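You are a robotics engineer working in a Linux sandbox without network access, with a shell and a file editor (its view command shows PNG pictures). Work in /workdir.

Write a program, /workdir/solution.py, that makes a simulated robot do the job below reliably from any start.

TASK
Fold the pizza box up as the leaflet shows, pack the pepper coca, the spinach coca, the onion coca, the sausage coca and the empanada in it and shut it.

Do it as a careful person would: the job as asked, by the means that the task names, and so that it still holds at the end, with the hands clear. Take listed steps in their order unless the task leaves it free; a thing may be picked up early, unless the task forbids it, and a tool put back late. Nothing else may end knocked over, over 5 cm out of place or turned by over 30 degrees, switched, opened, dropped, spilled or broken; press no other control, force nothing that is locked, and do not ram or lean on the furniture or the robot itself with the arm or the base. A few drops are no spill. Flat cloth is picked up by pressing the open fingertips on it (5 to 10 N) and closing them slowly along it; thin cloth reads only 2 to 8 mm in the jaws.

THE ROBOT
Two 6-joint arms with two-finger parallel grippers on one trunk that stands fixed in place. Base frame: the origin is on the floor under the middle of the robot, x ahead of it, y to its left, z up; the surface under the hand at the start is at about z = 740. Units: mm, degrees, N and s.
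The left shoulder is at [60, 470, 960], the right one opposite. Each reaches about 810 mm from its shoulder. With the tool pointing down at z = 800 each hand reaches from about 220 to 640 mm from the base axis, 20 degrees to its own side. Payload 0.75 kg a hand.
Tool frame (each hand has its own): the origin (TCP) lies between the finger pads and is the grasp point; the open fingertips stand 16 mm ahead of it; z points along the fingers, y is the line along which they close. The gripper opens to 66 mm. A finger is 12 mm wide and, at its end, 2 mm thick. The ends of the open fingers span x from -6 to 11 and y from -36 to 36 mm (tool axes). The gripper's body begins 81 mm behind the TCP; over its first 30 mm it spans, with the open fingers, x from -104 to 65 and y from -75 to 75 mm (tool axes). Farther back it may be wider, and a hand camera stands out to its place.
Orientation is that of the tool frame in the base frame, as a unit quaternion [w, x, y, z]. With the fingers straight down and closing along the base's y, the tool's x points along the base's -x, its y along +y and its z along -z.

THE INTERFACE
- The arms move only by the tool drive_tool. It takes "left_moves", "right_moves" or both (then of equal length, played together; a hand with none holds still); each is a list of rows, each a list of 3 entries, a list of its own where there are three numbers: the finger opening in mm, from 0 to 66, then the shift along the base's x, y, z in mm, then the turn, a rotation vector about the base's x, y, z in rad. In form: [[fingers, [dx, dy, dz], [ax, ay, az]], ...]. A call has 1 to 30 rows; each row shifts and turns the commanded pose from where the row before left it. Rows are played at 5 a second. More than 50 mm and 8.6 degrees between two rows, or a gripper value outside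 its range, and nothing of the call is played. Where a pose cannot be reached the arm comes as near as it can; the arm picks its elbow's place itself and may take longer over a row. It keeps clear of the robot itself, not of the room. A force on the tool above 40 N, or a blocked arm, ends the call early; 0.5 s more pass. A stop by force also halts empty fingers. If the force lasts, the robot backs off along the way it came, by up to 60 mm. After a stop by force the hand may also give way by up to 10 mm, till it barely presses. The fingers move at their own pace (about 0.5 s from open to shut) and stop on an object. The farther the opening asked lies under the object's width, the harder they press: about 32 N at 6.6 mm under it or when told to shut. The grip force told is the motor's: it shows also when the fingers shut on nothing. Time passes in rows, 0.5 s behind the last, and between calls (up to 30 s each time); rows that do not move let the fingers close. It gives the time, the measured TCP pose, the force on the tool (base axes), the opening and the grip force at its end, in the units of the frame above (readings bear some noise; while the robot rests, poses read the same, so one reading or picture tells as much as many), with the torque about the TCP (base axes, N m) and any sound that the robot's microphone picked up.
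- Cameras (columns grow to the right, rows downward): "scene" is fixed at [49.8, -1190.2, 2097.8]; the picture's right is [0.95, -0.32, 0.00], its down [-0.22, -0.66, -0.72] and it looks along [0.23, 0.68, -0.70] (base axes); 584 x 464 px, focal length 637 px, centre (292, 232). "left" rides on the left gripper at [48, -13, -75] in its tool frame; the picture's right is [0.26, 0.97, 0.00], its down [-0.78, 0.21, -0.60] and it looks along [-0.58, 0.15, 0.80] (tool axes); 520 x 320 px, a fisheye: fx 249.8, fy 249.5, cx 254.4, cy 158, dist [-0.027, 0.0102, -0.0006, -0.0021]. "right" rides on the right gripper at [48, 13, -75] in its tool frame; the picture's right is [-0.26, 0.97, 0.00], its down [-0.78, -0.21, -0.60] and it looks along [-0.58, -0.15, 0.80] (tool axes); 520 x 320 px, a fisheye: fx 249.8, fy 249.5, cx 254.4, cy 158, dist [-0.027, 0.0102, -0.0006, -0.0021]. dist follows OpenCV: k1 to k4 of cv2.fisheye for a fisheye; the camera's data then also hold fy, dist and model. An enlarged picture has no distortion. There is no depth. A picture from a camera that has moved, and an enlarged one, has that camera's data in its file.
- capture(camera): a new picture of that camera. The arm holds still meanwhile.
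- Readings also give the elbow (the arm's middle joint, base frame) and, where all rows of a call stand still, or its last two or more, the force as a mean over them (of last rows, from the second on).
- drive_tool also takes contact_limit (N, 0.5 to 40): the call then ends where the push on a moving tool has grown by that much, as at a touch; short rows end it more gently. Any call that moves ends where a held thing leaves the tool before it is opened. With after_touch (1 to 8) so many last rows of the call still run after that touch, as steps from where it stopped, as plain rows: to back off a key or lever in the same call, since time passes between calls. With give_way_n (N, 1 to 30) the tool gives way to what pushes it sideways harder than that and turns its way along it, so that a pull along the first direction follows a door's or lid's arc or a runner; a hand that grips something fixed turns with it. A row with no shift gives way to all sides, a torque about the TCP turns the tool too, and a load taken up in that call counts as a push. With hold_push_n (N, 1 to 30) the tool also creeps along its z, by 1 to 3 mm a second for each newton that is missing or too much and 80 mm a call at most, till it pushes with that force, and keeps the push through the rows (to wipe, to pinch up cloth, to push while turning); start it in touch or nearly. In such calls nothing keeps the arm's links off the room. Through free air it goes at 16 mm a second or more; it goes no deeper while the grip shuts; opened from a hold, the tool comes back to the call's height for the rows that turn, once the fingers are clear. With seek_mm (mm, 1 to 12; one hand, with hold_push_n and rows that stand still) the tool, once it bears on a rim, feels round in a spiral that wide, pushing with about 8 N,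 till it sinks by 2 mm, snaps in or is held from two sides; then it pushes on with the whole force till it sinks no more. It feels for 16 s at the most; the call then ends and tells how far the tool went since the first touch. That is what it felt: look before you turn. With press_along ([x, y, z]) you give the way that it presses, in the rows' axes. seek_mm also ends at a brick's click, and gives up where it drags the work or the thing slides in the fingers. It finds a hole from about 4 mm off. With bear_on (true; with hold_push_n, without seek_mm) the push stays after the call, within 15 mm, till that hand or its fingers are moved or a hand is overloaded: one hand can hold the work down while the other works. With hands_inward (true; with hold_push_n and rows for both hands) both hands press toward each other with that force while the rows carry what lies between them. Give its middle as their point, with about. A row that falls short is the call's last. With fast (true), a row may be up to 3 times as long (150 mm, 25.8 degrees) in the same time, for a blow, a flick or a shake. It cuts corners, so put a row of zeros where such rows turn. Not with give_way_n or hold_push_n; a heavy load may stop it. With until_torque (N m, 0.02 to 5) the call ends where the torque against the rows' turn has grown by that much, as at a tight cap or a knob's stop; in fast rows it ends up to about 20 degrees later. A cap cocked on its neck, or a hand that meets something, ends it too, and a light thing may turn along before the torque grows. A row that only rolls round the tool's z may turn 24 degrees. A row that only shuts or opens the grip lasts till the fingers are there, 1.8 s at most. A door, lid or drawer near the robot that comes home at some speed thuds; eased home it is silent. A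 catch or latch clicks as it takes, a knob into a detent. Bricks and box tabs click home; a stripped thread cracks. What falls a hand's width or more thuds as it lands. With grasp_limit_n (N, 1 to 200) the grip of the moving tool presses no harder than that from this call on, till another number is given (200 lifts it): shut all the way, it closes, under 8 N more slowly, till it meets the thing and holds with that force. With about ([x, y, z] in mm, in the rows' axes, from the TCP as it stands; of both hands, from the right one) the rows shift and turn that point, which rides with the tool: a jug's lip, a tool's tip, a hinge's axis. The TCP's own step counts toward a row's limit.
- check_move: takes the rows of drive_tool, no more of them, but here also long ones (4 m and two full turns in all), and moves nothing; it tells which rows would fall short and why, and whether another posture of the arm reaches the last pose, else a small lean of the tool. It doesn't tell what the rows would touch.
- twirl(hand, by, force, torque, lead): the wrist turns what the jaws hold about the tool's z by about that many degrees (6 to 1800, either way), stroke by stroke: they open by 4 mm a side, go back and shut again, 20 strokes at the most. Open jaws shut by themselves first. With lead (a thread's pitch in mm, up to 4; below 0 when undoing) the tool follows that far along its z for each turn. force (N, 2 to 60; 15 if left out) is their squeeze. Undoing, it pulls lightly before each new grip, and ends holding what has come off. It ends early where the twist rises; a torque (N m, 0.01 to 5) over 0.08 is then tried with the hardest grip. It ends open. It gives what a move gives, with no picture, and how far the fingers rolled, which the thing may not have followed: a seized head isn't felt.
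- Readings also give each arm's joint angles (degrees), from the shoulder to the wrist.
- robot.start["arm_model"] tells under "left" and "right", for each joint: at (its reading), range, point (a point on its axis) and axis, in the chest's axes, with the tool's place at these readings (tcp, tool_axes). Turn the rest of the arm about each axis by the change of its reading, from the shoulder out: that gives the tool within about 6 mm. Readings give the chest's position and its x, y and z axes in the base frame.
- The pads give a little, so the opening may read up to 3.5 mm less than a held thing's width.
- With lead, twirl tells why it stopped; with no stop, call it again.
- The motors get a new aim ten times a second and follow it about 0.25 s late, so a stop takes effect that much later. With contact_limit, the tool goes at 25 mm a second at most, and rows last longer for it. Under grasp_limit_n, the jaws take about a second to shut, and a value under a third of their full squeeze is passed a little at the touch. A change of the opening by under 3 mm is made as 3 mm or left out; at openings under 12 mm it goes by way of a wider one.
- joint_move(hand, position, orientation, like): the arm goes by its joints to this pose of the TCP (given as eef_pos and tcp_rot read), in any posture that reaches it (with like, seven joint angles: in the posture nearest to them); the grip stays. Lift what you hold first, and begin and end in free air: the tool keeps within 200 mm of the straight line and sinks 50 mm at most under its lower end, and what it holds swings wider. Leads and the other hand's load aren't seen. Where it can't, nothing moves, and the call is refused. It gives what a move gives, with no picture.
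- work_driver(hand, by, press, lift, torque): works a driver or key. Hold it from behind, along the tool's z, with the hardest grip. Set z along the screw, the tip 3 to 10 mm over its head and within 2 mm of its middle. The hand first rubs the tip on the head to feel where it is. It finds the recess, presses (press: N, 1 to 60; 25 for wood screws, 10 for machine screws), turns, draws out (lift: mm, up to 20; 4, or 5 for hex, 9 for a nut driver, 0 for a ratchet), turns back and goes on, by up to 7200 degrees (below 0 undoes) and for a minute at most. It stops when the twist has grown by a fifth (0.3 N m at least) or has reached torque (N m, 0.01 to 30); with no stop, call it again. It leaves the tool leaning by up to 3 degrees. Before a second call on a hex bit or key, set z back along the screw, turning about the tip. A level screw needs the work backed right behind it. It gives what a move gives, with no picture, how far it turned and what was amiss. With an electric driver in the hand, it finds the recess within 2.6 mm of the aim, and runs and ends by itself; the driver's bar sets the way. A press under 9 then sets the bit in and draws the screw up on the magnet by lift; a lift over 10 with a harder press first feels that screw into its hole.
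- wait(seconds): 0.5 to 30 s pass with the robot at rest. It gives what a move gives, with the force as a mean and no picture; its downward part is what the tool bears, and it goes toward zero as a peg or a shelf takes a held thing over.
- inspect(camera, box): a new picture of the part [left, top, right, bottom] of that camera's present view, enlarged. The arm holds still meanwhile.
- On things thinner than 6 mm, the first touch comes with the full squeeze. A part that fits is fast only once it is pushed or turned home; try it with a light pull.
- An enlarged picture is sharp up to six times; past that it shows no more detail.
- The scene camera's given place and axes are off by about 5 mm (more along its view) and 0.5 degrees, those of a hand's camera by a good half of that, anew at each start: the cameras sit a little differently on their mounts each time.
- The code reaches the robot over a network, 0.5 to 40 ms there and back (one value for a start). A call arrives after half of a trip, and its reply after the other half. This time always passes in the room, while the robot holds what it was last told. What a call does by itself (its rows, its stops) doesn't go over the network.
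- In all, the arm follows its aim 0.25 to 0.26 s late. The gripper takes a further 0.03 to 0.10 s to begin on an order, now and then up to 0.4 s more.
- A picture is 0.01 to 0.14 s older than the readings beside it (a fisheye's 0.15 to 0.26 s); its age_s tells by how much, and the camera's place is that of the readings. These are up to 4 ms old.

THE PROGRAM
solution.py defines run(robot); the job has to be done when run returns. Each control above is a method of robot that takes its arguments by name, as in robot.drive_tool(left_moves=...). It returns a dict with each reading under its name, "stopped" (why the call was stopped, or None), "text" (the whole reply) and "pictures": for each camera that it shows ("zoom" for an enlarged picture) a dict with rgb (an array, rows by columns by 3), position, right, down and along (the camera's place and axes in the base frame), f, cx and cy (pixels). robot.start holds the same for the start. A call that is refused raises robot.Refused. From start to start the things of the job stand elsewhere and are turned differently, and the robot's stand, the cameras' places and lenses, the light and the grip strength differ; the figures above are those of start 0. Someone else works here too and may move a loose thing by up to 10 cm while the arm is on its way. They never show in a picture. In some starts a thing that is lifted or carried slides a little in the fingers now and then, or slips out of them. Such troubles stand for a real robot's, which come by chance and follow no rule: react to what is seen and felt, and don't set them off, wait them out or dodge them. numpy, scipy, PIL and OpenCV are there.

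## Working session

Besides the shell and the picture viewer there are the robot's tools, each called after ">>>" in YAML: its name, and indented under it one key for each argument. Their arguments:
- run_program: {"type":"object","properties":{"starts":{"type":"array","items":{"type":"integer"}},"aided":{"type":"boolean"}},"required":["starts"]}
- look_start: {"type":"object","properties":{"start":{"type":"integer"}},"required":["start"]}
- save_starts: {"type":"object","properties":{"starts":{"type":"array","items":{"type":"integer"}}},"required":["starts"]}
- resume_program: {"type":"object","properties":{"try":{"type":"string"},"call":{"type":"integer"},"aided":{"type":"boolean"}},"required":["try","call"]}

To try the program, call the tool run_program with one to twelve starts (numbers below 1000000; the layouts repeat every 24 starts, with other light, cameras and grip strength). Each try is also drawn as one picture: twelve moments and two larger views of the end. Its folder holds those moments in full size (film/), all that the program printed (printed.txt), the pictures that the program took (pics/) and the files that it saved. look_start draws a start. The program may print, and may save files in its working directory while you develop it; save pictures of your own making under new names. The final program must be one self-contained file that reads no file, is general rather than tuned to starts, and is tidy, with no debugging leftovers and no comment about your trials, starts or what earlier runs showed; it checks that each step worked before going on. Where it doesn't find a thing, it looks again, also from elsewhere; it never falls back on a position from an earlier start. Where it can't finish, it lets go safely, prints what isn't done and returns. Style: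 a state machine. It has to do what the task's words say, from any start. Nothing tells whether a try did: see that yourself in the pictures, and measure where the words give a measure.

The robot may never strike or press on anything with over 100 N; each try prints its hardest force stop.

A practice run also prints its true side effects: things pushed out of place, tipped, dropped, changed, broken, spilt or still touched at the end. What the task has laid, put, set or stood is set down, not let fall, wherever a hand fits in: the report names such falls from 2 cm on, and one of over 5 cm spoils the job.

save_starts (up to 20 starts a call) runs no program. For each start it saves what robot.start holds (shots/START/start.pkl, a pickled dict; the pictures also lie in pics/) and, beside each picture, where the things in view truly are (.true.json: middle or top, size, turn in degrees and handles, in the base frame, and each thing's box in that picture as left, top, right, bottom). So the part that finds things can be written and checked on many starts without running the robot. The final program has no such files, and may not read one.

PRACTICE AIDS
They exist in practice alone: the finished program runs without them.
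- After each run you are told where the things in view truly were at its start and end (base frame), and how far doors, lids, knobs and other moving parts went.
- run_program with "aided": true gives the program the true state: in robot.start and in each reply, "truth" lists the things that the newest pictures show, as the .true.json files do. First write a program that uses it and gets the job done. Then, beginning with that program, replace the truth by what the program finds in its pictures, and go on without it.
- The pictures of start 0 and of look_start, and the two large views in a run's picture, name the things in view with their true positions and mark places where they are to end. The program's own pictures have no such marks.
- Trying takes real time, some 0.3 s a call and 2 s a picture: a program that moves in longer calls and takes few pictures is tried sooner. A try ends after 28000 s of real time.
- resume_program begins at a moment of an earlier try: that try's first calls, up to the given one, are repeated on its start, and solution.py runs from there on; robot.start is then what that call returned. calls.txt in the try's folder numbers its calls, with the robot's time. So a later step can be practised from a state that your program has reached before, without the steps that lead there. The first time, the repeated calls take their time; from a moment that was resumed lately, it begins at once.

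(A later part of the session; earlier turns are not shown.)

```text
truly, at the start (base frame, mm): pizza box middle [333.0, 103.0, 742.0], turned -165.0 degrees; pepper coca middle [308.0, 457.0, 760.0], turned -21.0 degrees; pizza box inside top [333.0, 102.0, 743.0], turned -165.0 degrees; spinach coca middle [332.0, 538.0, 760.0], turned -23.0 degrees; onion coca middle [356.0, 620.0, 760.0], turned -13.0 degrees; sausage coca middle [358.0, -393.0, 760.0], turned 54.0 degrees; empanada middle [289.0, -343.0, 760.0], turned 57.0 degrees; pizza box right back ear middle [240.0, -42.0, 742.0], turned to 0.0 degrees (shut 90.0, open 0.0); pizza box back wall middle [363.0, -10.0, 742.0], turned to -0.0 degrees (shut 90.0, open 0.0); pizza box right side middle [210.0, 70.0, 742.0], turned to -0.0 degrees (shut 90.0, open 0.0); pizza box right lid wing middle [280.0, -152.0, 741.0], turned to 0.0 degrees (shut 90.0, open 0.0); pizza box lid middle [392.0, -118.0, 741.0], turned to 0.0 degrees (shut 90.0, open 0.0); pizza box left back ear middle [486.0, 23.0, 742.0], turned to -0.0 degrees (shut 90.0, open 0.0); pizza box right front ear middle [180.0, 184.0, 741.0], turned to 0.0 degrees (shut 90.0, open 0.0); pizza box front wall middle [303.0, 216.0, 741.0], turned to 0.0 degrees (shut 90.0, open 0.0); pizza box left side middle [456.0, 136.0, 742.0], turned to -0.0 degrees (shut 90.0, open 0.0)
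truly, at the end (base frame, mm): pizza box middle [334.0, 77.0, 741.0], turned -180.0 degrees; serving board middle [323.0, -368.0, 745.0], turned 54.0 degrees; serving board middle [333.0, 551.0, 745.0], turned -16.0 degrees; pizza box wall top middle [333.0, 166.0, 793.0], turned to 82.5 degrees (shut 90.0, open 0.0); pizza box front wall middle [333.0, 169.0, 767.0], turned to 89.5 degrees (shut 90.0, open 0.0); pizza box inner wall middle [333.0, 162.0, 768.0], turned to 96.6 degrees (shut 90.0, open 0.0); pizza box lid flap middle [333.0, 158.0, 765.0], turned to 85.9 degrees (shut 90.0, open 0.0); pizza box lid middle [334.0, 71.0, 789.0], turned to 94.0 degrees (shut 90.0, open 0.0); pizza box right side middle [233.0, 76.0, 767.0], turned to 89.7 degrees (shut 90.0, open 0.0); pizza box right lid wing middle [241.0, 72.0, 769.0], turned to 100.5 degrees (shut 90.0, open 0.0)
truly, parts that move: pizza box right back ear turns from 90 (shut) to 0 (open) degrees: 0 at the start, -78.6 to 162.6 on the way, 93.7 at the end; pizza box back wall turns from 90 (shut) to 0 (open) degrees: -0 at the start, -1.2 to 90.7 on the way, 88.2 at the end; pizza box right side turns from 90 (shut) to 0 (open) degrees: -0 at the start, -0 to 162.3 on the way, 89.7 at the end; pizza box right lid wing turns from 90 (shut) to 0 (open) degrees: 0 at the start, 0 to 167.7 on the way, 100.5 at the end; pizza box lid turns from 90 (shut) to 0 (open) degrees: 0 at the start, -1.4 to 94 on the way, 94 at the end; pizza box left back ear turns from 90 (shut) to 0 (open) degrees: -0 at the start, -74.2 to 167.2 on the way, 95.2 at the end; pizza box right front ear turns from 90 (shut) to 0 (open) degrees: 0 at the start, -78.3 to 163.1 on the way, 89.6 at the end; pizza box front wall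 turns from 90 (shut) to 0 (open) degrees: 0 at the start, -0.1 to 90.3 on the way, 89.5 at the end

start 46: the program ran to its end; ended at 1984 s after 867 calls; force stops 4, the hardest at 40 N; side effects: none; picture: runs/087_start46/film.png
truly, at the start (base frame, mm): pizza box middle [345.0, -8.0, 741.0], turned 156.0 degrees; pepper coca middle [596.0, 241.0, 760.0], turned 56.0 degrees; pizza box inside top [344.0, -10.0, 743.0], turned 156.0 degrees; spinach coca middle [522.0, 283.0, 760.0], turned 55.0 degrees; onion coca middle [448.0, 324.0, 760.0], turned 65.0 degrees; sausage coca middle [531.0, -549.0, 760.0], turned -31.0 degrees; empanada middle [575.0, -476.0, 760.0], turned -28.0 degrees; pizza box left back ear middle [413.0, -167.0, 741.0], turned to 0.0 degrees (shut 90.0, open 0.0); pizza box left lid wing middle [356.0, -269.0, 741.0], turned to 0.0 degrees (shut 90.0, open 0.0); pizza box back wall middle [297.0, -115.0, 741.0], turned to -0.0 degrees (shut 90.0, open 0.0); pizza box lid middle [250.0, -217.0, 741.0], turned to -0.0 degrees (shut 90.0, open 0.0); pizza box left side middle [461.0, -61.0, 741.0], turned to 0.0 degrees (shut 90.0, open 0.0); pizza box right front ear middle [278.0, 151.0, 741.0], turned to -0.0 degrees (shut 90.0, open 0.0); pizza box front wall middle [394.0, 98.0, 741.0], turned to -0.0 degrees (shut 90.0, open 0.0); pizza box wall top middle [406.0, 125.0, 741.0], turned to -0.0 degrees (shut 90.0, open 0.0); pizza box inner wall middle [417.0, 151.0, 741.0], turned to -0.0 degrees (shut 90.0, open 0.0)
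truly, at the end (base frame, mm): pizza box middle [351.0, 41.0, 741.0], turned -173.0 degrees; pizza box inside top [351.0, 40.0, 743.0], turned -173.0 degrees; serving board middle [522.0, 283.0, 745.0], turned 61.0 degrees; serving board middle [553.0, -512.0, 745.0], turned -31.0 degrees; pizza box wall top middle [340.0, 129.0, 793.0], turned to 83.0 degrees (shut 90.0, open 0.0); pizza box front wall middle [339.0, 133.0, 767.0], turned to 89.5 degrees (shut 90.0, open 0.0); pizza box inner wall middle [340.0, 125.0, 768.0], turned to 96.1 degrees (shut 90.0, open 0.0); pizza box lid flap middle [341.0, 121.0, 765.0], turned to 85.5 degrees (shut 90.0, open 0.0)
truly, parts that move: pizza box left back ear turns from 90 (shut) to 0 (open) degrees: 0 at the start, -76.9 to 164.3 on the way, 92.2 at the end; pizza box left lid wing turns from 90 (shut) to 0 (open) degrees: 0 at the start, 0 to 166.6 on the way, 99.8 at the end; pizza box back wall turns from 90 (shut) to 0 (open) degrees: -0 at the start, -0.9 to 90.7 on the way, 87.8 at the end; pizza box lid turns from 90 (shut) to 0 (open) degrees: -0 at the start, -1.3 to 94.3 on the way, 94.3 at the end; pizza box left side turns from 90 (shut) to 0 (open) degrees: 0 at the start, 0 to 161.7 on the way, 91.1 at the end; pizza box right front ear turns from 90 (shut) to 0 (open) degrees: -0 at the start, -71.7 to 163.5 on the way, 89.6 at the end; pizza box front wall turns from 90 (shut) to 0 (open) degrees: -0 at the start, -0.1 to 90.5 on the way, 89.5 at the end; pizza box wall top turns from 90 (shut) to 0 (open) degrees: -0 at the start, -0.6 to 98 on the way, 83 at the end
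```

```bash
cd /workdir && cp -r src dev/src_087 && wc -l src/*.py && ls runs | tail -15 && cat b.sh p.sh
```

```text
   146 src/a_math.py
   156 src/b_card.py
   248 src/c_arm.py
   364 src/d_vision.py
   141 src/e_room.py
   120 src/e_z_food.py
   192 src/f_rig.py
   532 src/g_skills.py
   154 src/h_front.py
   181 src/i_lid.py
   164 src/i_pack.py
   314 src/z_job.py
  2712 total
086_start44
086_start46
086_start47
087_start24
087_start25
087_start28
087_start29
087_start33
087_start35
087_start37
087_start39
087_start40
087_start44
087_start45
087_start46
cd /workdir; cat src/*.py dev/shim.py > solution.py; for l in "$@"; do echo "$l" >> solution.py; done; python3 -m py_compile solution.py
R=$(ls -d /workdir/runs/* | tail -${2:-1}); for r in $R; do echo "# $(basename $r)"; sed 's/  */ /g;s/\[ /[/g' $r/say.txt | cut -c1-170 | tail -${1:-60}; done
```

```bash
cd /workdir && cat src/z_job.py
```

```text
# ---------------------------------------------------------------- the job

class Job:
    """The state machine. Each state looks at what is done, does one step and names the next state."""
    AT_EASE = 0.35
    STAGES = {"survey": "finding the blank", "fold_sides": "the sides", "fold_ears": "the ears", "fold_front": "the front",
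              "fold_wings": "the wings", "fold_flap": "the flap", "raise_lid": "raising the lid",
              "pack": "packing", "shut": "shutting the lid"}

    def __init__(self, robot):
        self.rig = Rig(robot)
        self.tracker = self.rig.tracker
        self.tries, self.force_stops, self.bends = Counter(), Counter(), {}
        self.stage, self.doing, self.trouble, self.last_seen = "survey", None, None, []

    def run(self, state="survey"):
        while state:
            self.stage = state if state in self.STAGES else self.stage
            try:
                state = self.step(state)
            except Stopped as stop:
                self.force_stops[self.doing] += "force" in str(stop)
                state = "recover"
            except Stuck as stuck:
                self.trouble, state = stuck, "give_up"

    def step(self, state):
        return getattr(self, state)()

    def attempt(self, what, most):
        """Count a try at something, and tell how many came before it."""
        self.doing = what
        self.tries[what] += 1
        if self.tries[what] > most:
            raise Stuck(f"{what} did not work in {most} tries")
        return self.tries[what] - 1

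    def once_before(self, what, preparation):
        """Tells whether a preparation is still allowed before the next try at something, and counts it."""
        key = preparation, what, self.tries[what]
        self.tries[key] += 1
        return self.tries[key] == 1

    # ---- troubles

    def let_go(self):
        rig = self.rig
        for arm in rig.arms:
            arm.fixed_lag, arm.holding = None, False
        low = [arm for arm in rig.arms if arm.aim[2, 3] < rig.safe_height() - 10]
        if low:
            rig.move({arm: [Step(None, max(arm.width + 14 * (arm.reading("grip_force") > 1), 24), NO_FORCE), STILL] for arm in low})
            rig.move({arm: [Step(backed(arm.aim, 60))] for arm in low}, 15, free=True)

    def recover(self):
        """After a move that ended early: let go, draw back and look again."""
        self.attempt("getting clear", 30)
        self.let_go()
        if self.stage != "survey":
            self.tracker.loosen(15, 5, CREASES, 1)
            self.rig.inspect([name for name, doubt in self.tracker.doubts.items() if doubt > 2.5], 2.5)
        return self.stage

    def give_up(self):
        with suppress(Stopped):
            self.let_go()
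            self.rig.park(*self.rig.arms)
        print(f"Not done: {', '.join(list(self.STAGES.values())[list(self.STAGES).index(self.stage):])} ({self.trouble}).")

    # ---- finding things

    def survey(self):
        """Find the blank, learn the arms' offsets on it, and chart the table."""
        rig, aside = self.rig, 40 * self.attempt("finding the blank", 3)
        self.tracker.forget()
        pictures = [rig.picture(arm) for arm in rig.arms]
        for y, tipped in ((170 + aside, -12), (170 + aside, 15), (450, 18), (420, -8)):
            views = {arm: pose((330 + 3 * tipped, y * arm.side, 1060), attitude(lean(X, tipped), Y)) for arm in rig.arms}
            rig.move({arm: arm.route(view, OPEN) for arm, view in views.items()}, 45, 8, free=True)
            pictures += [rig.picture(arm) for arm in rig.arms]
        scene = Picture(rig.robot.capture(camera="scene")["pictures"]["scene"])
        self.tracker.assume_place(find_blank([(view, self.tracker.camera(view)) for view in [scene] + pictures[:6]])[1], 15, 3)
        if sum(self.tracker.fit_box(picture) for picture in pictures[2:6] + pictures[:2]) < 3:
            return "survey"
        rig.room.chart([(picture, self.tracker.camera(picture)) for picture in pictures], rig.box)
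        if not all(self.calibrate(arm) for arm in rig.arms):
            return "survey"
        rig.room.chart([(picture, self.tracker.camera(picture)) for picture in pictures], rig.box)
        return "fold_sides"

    def calibrate(self, arm):
        """Look at the blank in several postures. Tells whether it was found where it was expected."""
        rig, found = self.rig, 0
        spots = placed(rig.box, grid((-40, 0, 40), range(-100, 260, 20), (0,)))
        spot = spots[(abs(length((spots - arm.linkage.shoulder)[:, :2]) - 470) + abs(spots[:, 0] - 380) / 3).argmin()]
        for shift, tipped, roll in (((-20, 50, 140), 0, 0), ((30, 20, 130), 10, -50), ((0, 0, 110), 10, 50)):
            point = spot + np.multiply(shift, [1, arm.side, 1])
            rig.fly(arm, pose(point, arm.natural(point, tipped) @ turn(Z, roll * arm.side)))
            found += rig.look(arm)
        rig.park(arm)
        return found >= 2

    # ---- finding a place to work

    def ahead(self, group):
        """The moves of a group, which one place of the box should suit, and those of the next group."""
        rig, sides = self.rig, dict.fromkeys(SIDES, 93)
        tray = dict.fromkeys(SIDES + FRONT_EARS + BACK_EARS + FRONT_CHAIN, 90)
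        creased = {**tray, **dict.fromkeys(WINGS, 95), FLAP: 60}
        groups = {"sides": [skill for name in SIDES for skill in (Pry(rig, name, {}), Press(rig, name, angles={}))],
                  "ears": [Twist(rig, name, angles={**sides, name: -40}) for name in FRONT_EARS + BACK_EARS],
                  "front": [Front(rig, sides)],
                  "wings": [skill for name in WINGS + (FLAP,) for skill in (Pry(rig, name, tray), Press(rig, name, angles=tray))],
                  "lid": [RaiseLid(rig, creased)],
                  "pack": self.packing(),
                  "shut": [Shut(rig, {**creased, "back wall": 25})]}
        return [skills for skills in list(groups.values())[list(groups).index(group):] if skills][:2]

    def perform(self, skill, group, what, most, creases=(), within=1.5):
        """Make a move and look at these creases, or first bring the box to where it can be made. Tells which."""
        rig = self.rig
        if not self.tracker.knows(creases, 3) and self.once_before(what, "looking"):
            rig.inspect(creases, 2.5)
            return False
        variety = self.tries[what] // 2
        possible = skill.choose(rig.box, variety)
        now = skill.comfort(rig.box[None])[0] if possible else 0
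        if now < self.AT_EASE and (self.once_before(what, "moving the box") or not possible):
            if self.move_box_for(skill, group, now):
                return False
            if not skill.choose(rig.box, variety):
                raise Stuck(f"there is no place for {what}")
        self.attempt(what, most)
        skill.run()
        rig.inspect(creases, within, skill.lookout)
        return True

    def move_box_for(self, skill, group, now):
        """Bring the box to a better place for a move and for those that follow. Tells whether there is one."""
        rig, here = self.rig, self.tracker.place
        places = grid(range(330, 450, 10), range(-260, 261, 20), 180 * np.round(here[2] / 180) + np.arange(-30, 31, 7.5))
        gap = np.min([rig.room.card_gap(planar(here + (places - here) * share), rig.angles) + 20 * (1 - share)
                      for share in (0.33, 0.67, 1)], 0)
        places, gap = places[gap > 10], gap[gap > 10]
        comfort = np.minimum(skill.comfort(planar(places)), 1)
        keep = np.flatnonzero(comfort > max(min(comfort.max(initial=0) - 0.3, 0.6), now + 0.15))
        keep = keep[::len(keep) // 250 + 1]
        places, merit = places[keep], (3 * comfort + np.minimum(gap, 30) / 30)[keep]
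        for weight, skills in zip((1, 0.3), self.ahead(group)):
            merit += weight * sum(np.clip(other.comfort(planar(places)), 0, 1) for other in skills)
        merit -= length((places - here) * [1, 1, 3]) / 300
        places = places[np.argsort(-merit)]
        while len(places):
            if skill.choose(planar(places[0])) and self.move_box(places[0]):
                return True
            places = places[length((places - places[0]) * [1, 1, 3]) > 30]
        return False

    def move_box(self, place):
        """Bring the box to a place, or some of the way there. Tells whether the hands could."""
        rig = self.rig
        way = np.r_[placed(inverse(rig.box), np.r_[place[:2], TABLE])[:2], place[2] - self.tracker.place[2]]
        for share in (1, 0.6, 0.3):
            for mover in (Grip(rig, (40, 0, 60), way * share), Drag(rig, way * share)):
                if mover.choose(rig.box):
                    self.attempt("moving the box", 25)
                    mover.run()
                    rig.inspect()
                    return True
        return False

    # ---- folding

    def bend_for(self, name, rest, first):
        """How far to bend a crease so that it comes to rest at an angle, learning from the last try."""
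        last, now = self.bends.get(name), self.rig.angles[name]
        return first if last is None else last + (rest - now) / 0.63 * (abs(rest - now) < 15)

    def fold_flaps(self, names, group, least, rest, first_bend, seconds):
        """One step in folding the sides, the wings or the flap. Tells whether they all stand far enough."""
        rig, angles = self.rig, self.rig.angles
        todo = [name for name in names if angles[name] < least]
        if not todo:
            return True
        name = min(todo, key=lambda name: angles[name] > 7)
        if angles[name] < 7:
            what = f"lifting the {name}"
            self.perform(Pry(rig, name, pressing=30 - 2.5 * (self.force_stops[what] % 3)), group, what, 10, [name], 2)
        else:
            press = Press(rig, name, self.bend_for(name, rest, first_bend), seconds)
            if self.perform(press, group, f"folding the {name}", 7, [name], 1):
                self.bends[name] = press.goal
        return False

    def fold_sides(self):
        return "fold_ears" if self.fold_flaps(SIDES, "sides", 92, 96, 156, 60) else "fold_sides"

    def fold_ears(self):
        angles = self.rig.angles
        todo = [name for name in FRONT_EARS + BACK_EARS if angles[name] < (78 if name in FRONT_EARS else 89)]
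        if not todo:
            return "fold_front"
        name, what = todo[0], f"folding the {todo[0]}"
        self.perform(Twist(self.rig, name, min(168 + 4 * self.tries[what], 180)), "ears", what, 6, [name])
        return "fold_ears"

    def fold_front(self):
        """Done when both tabs have clicked, or when the front has stayed rolled through several tries."""
        rig, what = self.rig, "rolling the front"
        wall, top, inner = (rig.angles[name] for name in FRONT_CHAIN)
        rolled = wall > 84 and top + inner > 165
        if rig.is_locked or rolled and self.tries[what] >= 4:
            self.tracker.expect_either(Front.LOCKED)
            return "fold_wings"
        if wall < 15 and min(rig.angles[name] for name in FRONT_EARS) < 75:
            return "fold_ears"
        for name in SIDES:
            standing = f"standing the {name} upright"
            if rig.angles[name] < 90.5 and not rolled and self.tries[standing] <= self.tries[what]:
                self.perform(Grip(rig, (40, 0, 60), sides=[name]), "front", standing, 9, [name])
                return "fold_front"
        self.perform(Front(rig), "front", what, 7, FRONT_CHAIN, 2.5)
        return "fold_front"

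    def fold_wings(self):
        return "fold_flap" if self.fold_flaps(WINGS, "wings", 92, 98, 158, 30) else "fold_wings"

    def fold_flap(self):
        return "raise_lid" if self.fold_flaps([FLAP], "wings", 53, 60, 108, 0) else "fold_flap"

    def raise_lid(self):
        if self.rig.angles["back wall"] > 15:
            return "pack"
        self.perform(RaiseLid(self.rig), "lid", "raising the lid", 4, ["back wall", "lid"])
        return "raise_lid"

    # ---- packing

    def find_foods(self):
        """Look over the boards, then where a food went missing, then over the whole table, until all have been seen."""
        rig = self.rig
        turn = self.attempt("finding the food", 12)
        spots = self.last_seen[::-1] + [np.r_[place[:2], TABLE + BOARD] for place, _ in rig.room.boards]
        spots += [placed(rig.box, THICKNESS * Z)] + list(grid((400, 600), (-600, -400, -200, 0, 200, 400, 600), (TABLE + 5,)))
        for spot in spots:
            views = list(rig.vantages(spot))
            for arm, view in (views[turn % 2:] + views)[:2]:
                if len(rig.foods) + len(rig.packed) < len(FOODS):
                    rig.fly(arm, view)
                    rig.look_for_foods(arm, spot)
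        return "pack"

    def packing(self):
        """A move for each food that is still to be packed: the first to the middle, the others each to their own side."""
        rig = self.rig
        foods = [rig.foods[name] for name in FOODS if name in rig.foods]
        free = free_places(rig.packed.values())
        first = int(not rig.packed)
        pairs = [*zip(foods[:first], free), *zip(sorted(foods[first:], key=lambda food: food.place[1]),
                                                 sorted(free[first:], key=lambda place: placed(rig.box, place * [1, 1, 0])[1]))]
        return [Pack(rig, *pair) for pair in sorted(pairs, key=lambda pair: FOODS.index(pair[0].name))]

    def pack(self):
        rig = self.rig
        if len(rig.packed) == len(FOODS):
            return "check_tray"
        if len(rig.packed) + len(rig.foods) < len(FOODS):
            return "find_foods"
        moves = self.packing()
        hardest = min(moves, key=lambda move: move.comfort(rig.box[None])[0])
        now = max(hardest.comfort(rig.box[None])[0], 0)
        if now < self.AT_EASE and self.once_before("packing", "moving the box"):
            self.move_box_for(hardest, "pack", now)
            return "pack"
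        move, what = moves[0], f"packing the {moves[0].food.name}"
        if not move.choose(rig.box):
            elsewhere = [Pack(rig, move.food, place) for place in free_places(rig.packed.values())]
            move = next((other for other in elsewhere if other.choose(rig.box)), move)
        if rig.in_tray(move.food) is not None and (self.tries[what] > 3 or not move.choose(rig.box)):
            rig.accept(move.food)
            return "pack"
        move.wary = self.tries[what] < 2
        try:
            if self.perform(move, "pack", what, 8):
                rig.look_for_foods(move.arm, placed(rig.box, np.r_[move.place[:2], THICKNESS]), 100)
        finally:
            self.last_seen = [move.food.pose[:3, 3]] + [np.r_[arm.pose[:2, 3], TABLE + 5] for arm in [move.arm] if arm]
        return "pack"

    def check_tray(self):
        rig, middle = self.rig, placed(self.rig.box, THICKNESS * Z)
        if self.attempt("checking the tray", 20) < 3:
            for arm, view in islice(rig.vantages(middle), 1):
                rig.fly(arm, view)
                rig.look_for_foods(arm, middle)
        return "pack" if rig.foods else "shut"

    # ---- shutting

    def shut(self):
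        angles = self.rig.angles
        if angles["back wall"] > 80 and angles["back wall"] + angles["lid"] > 172:
            return "finish"
        self.perform(Shut(self.rig), "shut", "shutting the lid", 6, ["back wall", "lid"])
        return "shut"

    def finish(self):
        self.rig.park(*self.rig.arms)


def run(robot):
    Job(robot).run()
```

```bash
cd /workdir && cat src/i_lid.py
```

```text
# ---------------------------------------------------------------- the lid

class RaiseLid(Skill):
    """Bend the back wall up by lifting the lid at a wing, while the other hand holds the base down."""
    WIDTH, GOAL, SECONDS = 30.0, 60.0, 30

    def __init__(self, rig, angles=None):
        super().__init__(rig, angles)
        self.start = self.angles.get("back wall", 0)
        self.helpers, self.raises = [Hold(rig, grid((0, -40, 40), (15, -10, 40)), angles=angles)], ["back wall"]

    def ways(self):
        for name, flip, tipped in product(WINGS, (1, -1), (0, -15, 15)):
            yield abs(tipped) / 50, name, flip, tipped

    def setup(self, name, flip, tipped):
        self.name, self.flip, self.tipped = name, flip, tipped

    def at(self, angle):
        """The hand stays about upright while the wing turns between its fingers."""
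        wing, bent = PANELS[self.name], self.angles[self.name]
        spot = placed(panel_poses({"back wall": angle, self.name: bent})[self.name], wing.crease + 25 * wing.out + 10 * Y)
        R = panel_poses({"back wall": 0.1 * angle, self.name: bent})[self.name][:3, :3]
        return tip_at(spot, R @ attitude(Y * sin(self.tipped) - wing.out * cos(self.tipped), Z * self.flip))

    def outline(self):
        return [self.at(angle) for angle in np.linspace(self.start, self.GOAL, 4)]

    def run(self):
        rig, arm, (holder,) = self.rig, self.arm, self.helpers
        holder.take()
        self.sight(backed(self.at(self.start), 75), 40)
        self.angles = rig.angles
        self.hover(backed(self.at(self.start), 30), self.WIDTH)
        arm.move(self.step(self.at(self.start)), pace=10)
        arm.move(Step(width=0), STILL, grasp_limit_n=200)
        rest = springback(self.GOAL) - 3
        self.tracker.loosen(3, 1.5, [self.name], 3)
        self.tracker.assume_angle("back wall", rest, 9)
        self.tracker.assume_angle("lid", 0, 4)
        arm.move(*(self.step(self.at(angle)) for angle in np.linspace(self.start, self.GOAL, 13)[1:]), STILL)
        rig.wait(self.SECONDS)
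        arm.move(*(self.step(self.at(angle)) for angle in np.linspace(self.GOAL, rest, 8)[1:]))
        arm.glide(Step(width=40), STILL, self.step(backed(self.at(rest), 80)), pace=30)
        holder.lift_off()


class Brace(Skill):
    """Hold the box by pressing on the top of its front, from ahead of it so that the lid can come down."""
    WIDTH = 45.0

    def ways(self):
        return [(0, 45), (0.1, 50), (0.2, 40)]

    def setup(self, tipped):
        self.pressing = tip_at(np.array([0, -89, 54]), leaning(Y, tipped), x=7.7)

    def outline(self):
        return [self.pressing]

    def take(self):
        self.sight(shifted(self.pressing, 70 * Z))
        self.hover(shifted(self.pressing, 8 * Z))
        self.arm.move(self.step(self.pressing), Step(force=-8 * Z), pace=4)
        self.arm.holding = True


class Tuck(Skill):
    """Bend the flap in with the pad of one finger and lead it down behind the front, then press the lid shut."""
    BERTH = 10
    # the lid's angle and the flap's
    PATH = ((70, 66), (70, 72), (71, 78), (71, 84), (72, 90), (72, 95), (72, 100), (72, 104), (75, 104), (78, 104), (80, 103))

    def ways(self):
        for flip, tipped in product((1, -1), (12, 18)):
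            yield tipped / 40, flip, tipped

    def setup(self, flip, tipped):
        self.flip, self.rotation = flip, attitude(lean(Y, tipped), Y * flip)

    def front_finger_at(self, point):
        return tip_at(point, self.rotation, -self.flip * OPEN / 2)

    def at(self, lid, flap, off=0.0):
        T = panel_poses({"back wall": 89, "lid": lid, FLAP: flap})[FLAP]
        return self.front_finger_at(placed(T, PANELS[FLAP].crease + 23 * Y - (THICKNESS / 2 + off) * Z))

    def on_lid(self):
        return self.front_finger_at(np.array([0, -66, 54]))

    def outline(self):
        return [self.at(62, 60, 30), self.at(*self.PATH[-1]), self.on_lid()]

    def taken_by(self, main, box):
        return main.arm.cloud([box @ main.backstop], main.WIDTH)

    def take(self):
        """Come over from the front's top and take the lid's spring on the flap."""
        arm, lid, flap = self.arm, self.rig.angles["lid"], self.rig.angles[FLAP]
        here, ahead = inverse(self.rig.box) @ arm.aim, shifted(self.at(lid, flap, 30), 20 * Z)
        arm.glide(RELAX, self.step(shifted(here, 15 * Z - 10 * Y)), self.step(shifted(here, 25 * Z - 55 * Y)),
                  self.step(pose(ahead[:3, 3] - 85 * Y, here[:3, :3]), OPEN), pace=30)
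        arm.glide(*arm.route(self.rig.box @ shifted(ahead, -30 * Y)), pace=30)
        self.rig.look(arm)
        lid, self.rest = self.rig.angles["lid"], self.rig.angles[FLAP]
        self.hover(self.at(lid, self.rest, 18))
        arm.move(self.step(self.at(lid, self.rest)), self.step(self.at(max(lid + 4, 66), self.rest + 5), None, -Z), pace=5)

    def run(self):
        rig, arm = self.rig, self.arm
        pushes = [0.08 * max(flap - self.rest, 0) for _, flap in self.PATH]
        for row, push in zip(self.PATH, pushes):
            rig.move({arm: [self.step(self.at(*row), None, push * Y - 2 * Z)], arm.other: [self.step(force=-push * Y)]}, 5)
        here = inverse(rig.box) @ arm.aim
        rig.move({arm: [RELAX, self.step(shifted(here, 5 * Z - 15 * Y)), self.step(shifted(here, 60 * Z - 15 * Y))],
                  arm.other: [RELAX]}, 10)
        arm.glide(self.step(shifted(self.on_lid(), 55 * Z)), pace=30)
        arm.move(self.step(self.on_lid(), None, -3 * Z), Step(force=-10 * Z), pace=6)
        rig.wait(30)
        self.lift_off()


class Shut(Skill):
    """Swing the lid over with one hand, which then backs the box while the other one tucks the flap in."""
    WIDTH, HANDED_OVER = 45.0, 58.0
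    lookout = None

    def __init__(self, rig, angles=None):
        super().__init__(rig, angles)
        self.wall, self.lid = self.angles.get("back wall", 0), self.angles.get("lid", 0)
        self.helpers = [Brace(rig, angles), Tuck(rig, angles)]

    def ways(self):
        return [(0, 55), (0.1, 60), (0.2, 65), (0.2, 50)]

    def setup(self, tipped):
        self.rotation = leaning(-Y, tipped)
        self.backstop = tip_at(np.array([0, 94, 42]), self.rotation, x=-2.6)

    def at(self, wall, lid, along, off=0.0):
        T = panel_poses({"back wall": wall, "lid": lid})["lid"]
        return tip_at(placed(T, PANELS["lid"].crease + along * Y - (THICKNESS / 2 + off) * Z), self.rotation)

    def path(self):
        """The poses and pushes that first raise the back wall and then bend the lid over."""
        first = np.interp(self.wall + self.lid, (40, 90), (160, 80))
        rows = [(self.at(wall, self.lid, min(first, np.interp(wall, (35, 50, 62, 76, 90), (160, 150, 130, 100, 80)))), -1.5 * Y)
                for wall in np.linspace(self.wall, 90, 8)]
        return rows + [(self.at(90, lid, 80 + lid / 5), -1.5 * Y - (lid > 40) * Z)
                       for lid in np.linspace(self.lid, self.HANDED_OVER, 7)[1:]]

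    def approach(self):
        return self.at(self.wall, self.lid, np.interp(self.wall + self.lid, (40, 90), (160, 80)), 30)

    def outline(self):
        return [shifted(self.approach(), 50 * Y)] + [T for T, _ in self.path()[1::3]] + [self.backstop]

    def run(self):
        rig, arm, (brace, tuck) = self.rig, self.arm, self.helpers
        brace.take()
        self.fly(shifted(self.approach(), 90 * Y + 20 * Z))
        self.hover(self.approach())
        for name, angle in (("back wall", 60), ("lid", 30)):
            self.tracker.assume_angle(name, angle, 25)
        arm.move(*(self.step(T, None, push) for T, push in self.path()), STILL, pace=15)
        self.tracker.loosen(2, 0.7, [FLAP], 3)
        self.tracker.assume_angles(dict.fromkeys(BACK_EARS + ("back wall",), (90, 1)))
        self.tracker.assume_angle("lid", self.HANDED_OVER + 6, 5)
        tuck.take()
        here = inverse(rig.box) @ arm.aim
        arm.glide(RELAX, self.step(shifted(here, 30 * Z + 10 * Y)), self.step(shifted(self.backstop, 70 * Z + 40 * Y)),
                  self.step(shifted(self.backstop, 25 * Y)), pace=30)
        self.hover(shifted(self.backstop, 6 * Y))
        arm.move(self.step(self.backstop), pace=3)
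        self.tracker.loosen(5, 2)
        self.tracker.expect_either({"back wall": (88, 2), "lid": (93, 2), FLAP: (85, 2)},
                                   {"back wall": (60, 12), "lid": (55, 14), FLAP: (62, 10)})
        tuck.run()
        arm.glide(self.step(shifted(self.backstop, 40 * Y + 30 * Z)))
```

```bash
cd /workdir && cat src/i_pack.py && cat src/e_z_food.py
```

```text
# ---------------------------------------------------------------- packing

class Pack(Skill):
    """Take a food lightly, by its long sides where the arm can, and bring it to a place (u, v, yaw) in the tray.

    It comes down where it has room on all sides, and closes up to its neighbours just above the floor.
    """
    SQUEEZE, ABOVE_BASE = 3.5, 4.0

    def __init__(self, rig, food, place):
        super().__init__(rig)
        self.food, self.others = food, rig.packed_but(food.name)
        self.place = roomiest(place, self.others, FREE_FLOOR, 6)
        self.landing = roomiest(self.place, self.others, WHOLE_FLOOR, 11)
        self.wary = True

    def ways(self):
        neighbours = self.others + free_places(self.others + [self.place])
        lying = [placed(planar(place, THICKNESS), FOOD_POINTS) for place in self.others]
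        things = cKDTree(np.vstack([card_points(self.angles, ["base", "lid"])] + lying))
        for heading, turned, tipped in product(range(0, 360, 90), range(0, 360, 90), range(-32, 33, 8)):
            self.setup(heading, turned, tipped)
            hands = hand_parts(self.outline()[0], self.span) + hand_parts(self.outline()[1], self.span + 8)
            hands += hand_parts(inverse(self.rig.box) @ self.picking(), self.opening)
            gap = min(things.query(np.vstack(hands), distance_upper_bound=8)[0].min(), 8)
            if gap > 3 and clearance(self.place + turned * Z, neighbours) > min(clearance(self.place, neighbours) - 1, 3):
                yield abs(tipped) / 70 + (heading % 180) / 300 + (turned % 180) / 900 + (8 - gap) / 15, heading, turned, tipped

    def setup(self, heading, turned, tipped):
        self.span = FOOD_SIZE[int(heading % 180 == 0)]
        self.opening = OPEN if self.rig.in_tray(self.food) is None else self.span + 8
        self.grasp = tip_at(Z * (4 + 5 * abs(sin(tipped))), leaning(turn(Z, heading)[:, 0], tipped))
        self.lying = planar(np.array([self.landing, self.place]) + turned * Z, THICKNESS + self.ABOVE_BASE)

    def picking(self):
        return self.food.pose @ self.grasp

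    def outline(self):
        return self.lying @ self.grasp

    @cached_property
    def picks(self):
        """For each way, the pose that takes the food."""
        return np.reshape([self.setup(*settings) or self.picking() for settings in self.table[0]], (-1, 1, 4, 4))

    def ratings(self, arm, boxes):
        clear = self.rig.comfort(arm, pose(45 * Z) @ self.picks) + 0.2
        upright = np.maximum(1 - 1.4 * self.table[1], 0.02)
        return np.minimum(super().ratings(arm, boxes), np.min([arm.ease(self.picks), clear, upright], 0))

    def run(self):
        self.rig.park(self.arm.other)
        self.aim_at_food()
        self.take()
        taken = self.arm.aim
        try:
            self.carry()
            self.lower()
        except Stopped:
            if self.has_food():
                self.put_back(taken)
            raise
        self.rig.set_down.add(self.food.name)
        self.let_go()

    def aim_at_food(self):
        """Look at the food from ever closer, and stay with it while it has hardly moved."""
        rig, arm, name = self.rig, self.arm, self.food.name
        rig.fly(arm, shifted(self.picking(), 85 * Z + 15 * self.picking()[:3, 0]))
        for closer in (True, False):
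            picture = rig.picture(arm)
            camera = self.tracker.camera(picture)
            found = find_foods(picture, camera, self.food.pose[:3, 3], 140).get(name)
            found = found and measure_food(picture, camera, found)
            if not found or found.score < LIKELY:
                del rig.foods[name]
                raise Stopped(f"the {name} is not where it was")
            levels = TABLE + np.array([0, BOARD, BOARD + 18] if rig.in_tray(found) is None else [THICKNESS, THICKNESS + 18])
            level = levels[abs(levels - found.z - 1).argmin()]
            moved = found.place - self.food.place
            moved[2] = wrapped(2 * moved[2]) / 2
            rig.foods[name] = self.food = found._replace(place=self.food.place + moved, z=np.clip(found.z, level - 3, level + 2))
            if length(moved) > (30 if closer else 12):
                raise Stopped(f"the {name} has been moved")
            arm.glide(Step(shifted(self.picking(), (42 if closer else 24) * Z), OPEN if closer else self.opening), pace=15)

    def has_food(self):
        return -14 < self.arm.width - self.span < 3

    def take(self):
        arm = self.arm
        arm.move(Step(self.picking()), STILL, pace=8)
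        self.rig.set_down.discard(self.food.name)
        arm.move(Step(width=0), STILL, STILL, STILL, grasp_limit_n=self.SQUEEZE)
        for _ in range(4):
            width = arm.width
            arm.move(STILL, STILL)
            if abs(arm.width - width) < 0.5:
                break
        if not self.has_food():
            raise Stopped(f"the {self.food.name} is not in the fingers")
        self.hold_as(self.food)

    def hold_as(self, food):
        """Take in where the food is in the fingers, which centre it and line it up between them."""
        off, closing = (inverse(food.pose) @ self.arm.pose - self.grasp)[:3, 3], self.grasp[:3, 1]
        self.grasp = shifted(self.grasp, off - closing * (off @ closing))

    def held(self):
        """Where the food in the fingers should be now."""
        T = self.arm.pose @ inverse(self.grasp)
        return self.food._replace(place=np.r_[T[:2, 3], bearing(T[1, 0], T[0, 0])], z=T[2, 3])

    def bring_over(self, T, height):
        arm, over = self.arm, shifted(T, height * Z)
        arm.move(*arm.route(over, None, self.rig.safe_height((arm.aim, over)) - 8), pace=25, free=True, laden=True)

    def carry(self):
        """Bring the food low over its place, and look there at it and at the box."""
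        rig, arm = self.rig, self.arm
        del rig.foods[self.food.name]
        arm.move(Step(shifted(arm.aim, 10 * Z)), Step(shifted(arm.aim, 45 * Z)), pace=15, laden=True)
        self.bring_over(rig.box @ self.outline()[0], 68)
        self.tracker.loosen(2.5, 1)
        if not self.look():
            self.bring_over(rig.box @ self.outline()[0], 140)
            self.tracker.loosen(40, 8)
            if not self.look() and self.wary:
                raise Stopped("the box is not where it was")

    def look(self):
        """See how the food sits in the fingers. Tells whether the box was found too."""
        picture = self.rig.picture(self.arm)
        if not self.has_food():
            raise Stopped(f"the {self.food.name} has slipped out")
        seen = measure_food(picture, self.tracker.camera(picture), self.held())
        if seen.score > LIKELY - 0.1:
            self.hold_as(seen._replace(z=min(seen.z, self.held().z)))
        picture.hide(self.tracker.camera(picture), [placed(self.held().pose, FOOD_POINTS)])
        return self.tracker.fit_box(picture)

    def lower(self):
        arm, (landing, placing) = self.arm, self.rig.box @ self.outline()
        self.bring_over(landing, 68)
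        arm.move(Step(shifted(landing, 24 * Z)), pace=12, free=True, laden=True)
        arm.move(Step(shifted(landing, 22 * Z)), Step(landing), STILL, pace=7, laden=True)
        if length(difference(arm.pose, landing)[:3]) > 9:
            raise Stopped(f"the {self.food.name} has not got to its place")
        if length(difference(arm.pose, placing)[:2]) > 2:
            arm.move(Step(placing), STILL, STILL, pace=2, laden=True)

    def put_back(self, taken):
        self.arm.move(Step(shifted(self.arm.aim, 20 * Z), 0), pace=10, laden=True)
        self.bring_over(taken, 45)
        self.arm.move(Step(shifted(taken, 3 * Z)), STILL, pace=7, laden=True)
        self.let_go()

    def let_go(self):
        arm = self.arm
        arm.move(Step(width=self.span + 8), STILL, STILL)
        arm.glide(Step(shifted(arm.aim, 25 * Z)), Step(shifted(arm.aim, 70 * Z)), pace=15)
        arm.glide(Step(shifted(arm.aim, 40 * Z + 20 * arm.aim[:3, 0]), OPEN))


# ---------------------------------------------------------------- seeing the food

FOODS = ("pepper coca", "spinach coca", "onion coca", "sausage coca", "empanada")
FOOD_SIZE, CRUST_HEIGHT, TOPPING_HEIGHT, BOARD = np.array([56.0, 46.0]), 12.0, 16.0, 10.0
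FOOD_POINTS = block_points((-28, 28), (-23, 23), (0, 20), spacing=5)
LIKELY, SURE = 0.42, 0.55


class Food(namedtuple("Food", "score name place z")):
    """A food as it was seen: its (x, y, yaw) and the height that it lies on."""

    @property
    def pose(self):
        return planar(self.place, self.z)


def tint(rgb):
    """Two shades of colour that do not change with the brightness."""
    return np.float32(np.diff(np.log(rgb + 5)))


@lru_cache
def topping(name, cell):
    """The tints on top of a food, less their mean."""
    x, y = np.moveaxis(abs(Chart((-26, -20), (52.25, 40.25), 0.25).points), -1, 0)
    sauce, rings = (x < 23) & (y < 18), np.hypot(x - 12.5, y - 9)
    layers = {"pepper coca": (((x < 24) & (y < 19.5), (118, 44, 36)), ((x < 4.5) & (y < 19.5), (60, 51, 43))),
              "spinach coca": (((x / 22) ** 4 + (y / 18) ** 4 < 1, (56, 65, 44)),),
              "onion coca": ((sauce, (127, 89, 44)), ((rings > 3.3) & (rings < 10.6), (145, 120, 87))),
              "sausage coca": ((sauce, (106, 48, 39)), (np.hypot(x - 12.5, y - 10.3) < 8, (82, 56, 52)))}
    rgb = np.full(x.shape + (3,), (155.0, 116, 74))
    for where, colour in layers.get(name, ()):
        rgb[where] = colour
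    image = tint(cv2.GaussianBlur(rgb, (0, 0), 8)[::4 * cell, ::4 * cell])
    return image - image.mean((0, 1))


def crust_fit(chart, picture, camera):
    """For each spot of a chart, how clearly the colour fades on all four sides of a food lying there."""
    rgb, seen = chart.draw(picture, camera, CRUST_HEIGHT)
    chroma, sides = cv2.GaussianBlur(np.log(np.ptp(rgb, axis=2) + 15), (0, 0), 0.7), []
    cells = np.float32((chart.points - chart.corner) / chart.cell)
    for axis, half in enumerate(FOOD_SIZE / 2):
        rise = np.tanh(np.gradient(chroma, axis=axis) / 0.06) * seen
        line = ndimage.uniform_filter1d(rise, int((FOOD_SIZE[1 - axis] - 14) / chart.cell) | 1, 1 - axis)
        for way in (1, -1):
            skirt = np.maximum(way * (camera[axis, 3] - chart.points[..., axis]) - half, 0) * CRUST_HEIGHT / camera[2, 3]
            edges = [cells + np.float32(way * np.multiply.outer(out, np.eye(2)[axis]) / chart.cell) for out in (half, half + skirt)]
            sides.append(np.max([-way * cv2.remap(line, edge[..., ::-1].copy(), None, cv2.INTER_LINEAR) for edge in edges], 0))
    return (np.min(sides, 0) + 2 * np.mean(sides, 0)) / 3


def food_fits(picture, camera, frame, reach, cell, names):
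    """The best score and spot of each food within reach of a frame's origin, lying lengthwise along its x."""
    chart, camera = Chart((-reach, -reach), (2 * reach + cell,) * 2, cell), inverse(frame) @ camera
    crust = crust_fit(chart, picture, camera)
    tints = tint(cv2.GaussianBlur(chart.draw(picture, camera, TOPPING_HEIGHT)[0], (0, 0), 1.7 / cell))
    window = topping(FOODS[0], cell).shape[1::-1]
    spread = (cv2.blur(tints ** 2, window) - cv2.blur(tints, window) ** 2).sum(2)
    for name in names:
        model = topping(name, cell)
        contrast = (model ** 2).sum(2).mean()
        shared = sum(cv2.filter2D(tints[..., k], -1, model[..., k]) for k in (0, 1)) / np.prod(window)
        if contrast > 1e-6:
            score = np.minimum(0.7 * (2 * shared / (spread + contrast)).clip(0) ** 2 + 0.3 * crust, crust + 0.45)
        else:
            score = crust - 0.15 - np.maximum(spread / 0.004 - 0.25, 0)
        yield score.max(), placed(frame, np.r_[chart.points.reshape(-1, 2)[score.argmax()], 0])[:2]


def find_foods(picture, camera, around, reach):
    """The foods that a picture shows round a point, if they lie about as high as it."""
    found = [Food(score, name, np.r_[spot, yaw], around[2]) for yaw in range(0, 180, 6) for name, (score, spot)
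             in zip(FOODS, food_fits(picture, camera, planar([*around[:2], yaw], around[2]), reach, 2, FOODS))]
    foods = {}
    for food in sorted(found, key=lambda food: -food.score):
        if food.score > LIKELY and all(length((food.place - other.place)[:2]) > 36 for other in foods.values()):
            foods.setdefault(food.name, food)
    return foods


def measure_food(picture, camera, food):
    """A closer fit of a food's place, and of its height from how large it looks."""
    fits, depth = [], camera[2, 3] - food.z - CRUST_HEIGHT
    for rise, twist in product(range(-15, 16, 3), range(-6, 7, 2)):
        middle = camera[:2, 3] + (food.place[:2] - camera[:2, 3]) * (1 - rise / depth)
        (score, spot), = food_fits(picture, camera, planar([*middle, food.place[2] + twist], food.z + rise), 40, 1, [food.name])
        fits.append((score, *spot, food.place[2] + twist, food.z + rise))
    scores, values = np.array(fits)[:, 0], np.array(fits)[:, 1:]
    *place, z = np.average(values, 0, np.exp((scores - scores.max()) / 0.02))
    return Food(scores.max(), food.name, np.array(place), z)


# Places (u, v, yaw) in the tray. The middle of the front row comes first, for later the fingers have no room there.
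PLACES = np.array([(0, -26, 90), (-55, -27, 0), (55, -27, 0), (-35, 41, 90), (35, 41, 90)], float)
# The floor between the walls, and the part of it on which neither the flap nor the wings come down.
FLOOR_MIDDLE, WHOLE_FLOOR, FREE_FLOOR = np.array([0, 6]), np.array([198, 156]), np.array([172, 156])


def free_places(taken):
    """What is left when each packed food has used up the place nearest to it."""
    free = list(PLACES)
    for other in taken:
        del free[np.argmin([length((place - other)[:2]) for place in free])]
    return free


def clearance(place, others=(), floor=FREE_FLOOR):
    """How far a food at a place in the tray lies from other foods and from the floor's border."""
    rim = placed(planar(place, 0), FOOD_POINTS[FOOD_POINTS[:, 2] == 0])
    gaps = [(abs(placed(inverse(planar(other, 0)), rim)[:, :2]) - FOOD_SIZE / 2).max(1).min() for other in others]
    return min(gaps + [(floor / 2 - abs(rim[:, :2] - FLOOR_MIDDLE)).min()])


def roomiest(place, others, floor, enough):
    """The spot near a place at which a food has most room."""
    return max((place + np.r_[shift, 0] for shift in grid(*[range(-10, 11)] * 2)),
               key=lambda spot: min(clearance(spot, others, floor), enough) - length(spot - place) / 10)
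```

```bash
cd /workdir && sed 's/  */ /g;s/\[ /[/g' runs/087_start25/say.txt | cut -c1-190 | tail -50; cat runs/087_start25/printed.txt | tail -5
```

```text
193 fold_ears>fold_ears 441 27 155 RS=92(89) RFE=85 RBE=-35~10(-38) err[-2 -4 -1]
204 fold_ears>fold_ears 371 43 158 RBE=-38 err[-1 -3 -1]
220 fold_ears>fold_ears 368 42 159 LS=90 LFE=85 err[0 -3 -1]
232 fold_ears>fold_ears 399 40 157 err[-1 -3 -1]
247 fold_ears>fold_ears 400 42 157 RS=89(91) RBE=97 err[-1 -4 -1]
263 fold_ears>fold_ears 399 41 157 LS=92 LBE=98 err[0 -5 -1]
263 fold_ears>fold_front 399 41 157 err[0 -5 -1]
274 fold_front>fold_front 399 41 156 RS=92 err[0 -5 -2]
305 HEARD pull_down:2053<seat click, click
309 fold_front>fold_front 401 37 156 FW=90 WT=83(81) IW=95(98) RS=88~2 RFE=90 LFE=90 err[0 -3 -2]
309 fold_front>fold_wings 401 37 156 err[0 -3 -2]
311 fold_wings>fold_wings 401 36 156 RS=90 err[0 -4 -2]
323 fold_wings>fold_wings 420 80 173 RS=93(91) err[0 -4 -1]
343 fold_wings>fold_wings 416 78 174 RW=5(9) err[-1 -5 -1]
362 fold_wings>fold_wings 412 77 174 RW=13(16) err[0 -4 -1]
381 fold_wings>fold_wings 421 82 168 LW=12 err[-1 -5 -1]
392 fold_wings>fold_wings 420 118 171 err[0 -4 -1]
412 fold_wings>fold_wings 423 115 171 RW=76 err[-1 -5 -1]
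431 fold_wings>fold_wings 425 114 171 RW=97 err[0 -5 -1]
451 fold_wings>fold_wings 427 114 171 LW=101 err[1 -5 -1]
451 fold_wings>fold_flap 427 114 171 err[1 -5 -1]
472 fold_flap>fold_flap 427 110 170 LF=6(10) err[1 -6 -2]
493 fold_flap>fold_flap 426 108 170 LF=9(17) err[0 -5 -1]
511 fold_flap>fold_flap 426 108 171 LF=57 err[2 -6 -1]
511 fold_flap>raise_lid 426 108 171 err[2 -6 -1]
530 raise_lid>raise_lid 423 110 172 BW=20 err[-1 -5 -1]
530 raise_lid>pack 423 110 172 err[-1 -5 -1]
530 pack>find_foods 423 110 172 err[-1 -5 -1]
538 find_foods>pack 423 110 172 err[-1 -5 -1]
551 pack>pack 382 21 173 RS=93(92) err[-1 -5 -1]
572 pack>pack 381 23 173 err[-2 -3 -1]
594 NOFIT 594 look:1308<inspect<perform
598 pack>pack 382 21 173 err[-1 -5 -1]
598 pack>find_foods 382 21 173 err[-1 -5 -1]
616 find_foods>pack 382 21 173 err[-1 -5 -1]
638 pack>pack 381 21 172 IW=98 err[-2 -5 -2]
650 STOP bring_over:2352<carry row 12 (right): the held thing le
654 2ND LF:58>113(52)
654 recover>pack 383 21 172 BW=19(4) L=-1(-5) LF=113(52) err[0 -5 -2]
654 pack>find_foods 383 21 172 BW=19(4) L=-1(-5) err[0 -5 -2]
656 find_foods>pack 383 21 172 BW=19(4) L=-1(-5) LF=113(52) err[0 -5 -2]
671 NOFIT 671 look:2376<carry
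673 NOFIT 673 look:2376<carry
681 EXC the box is not where it was
685 recover>pack 383 21 172 BW=19(2) err[0 -5 -2]
685 pack>find_foods 383 21 172 BW=19(2) err[0 -5 -2]
687 find_foods>pack 383 21 172 BW=19(2) LF=114(44) err[0 -5 -2]
687 STUCK there is no place for packing the sausage coca
688 give_up>None 383 21 172 LF=114(44) err[0 -5 -2]
688 end 00:28 real 2921s cpu 103s sim 1743s
Not done: packing, shutting the lid (there is no place for packing the sausage coca).
                                                                                                                                                                                                                                                                                                                                                                                                                                                                                                                                                                                                                                                                                                                                                                                                                                                                                                                                                                                                                                                                                                                                                                                                                                                                                                                                                                                                                                                                                                                                                                                                                                                                                                                                                                    
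```

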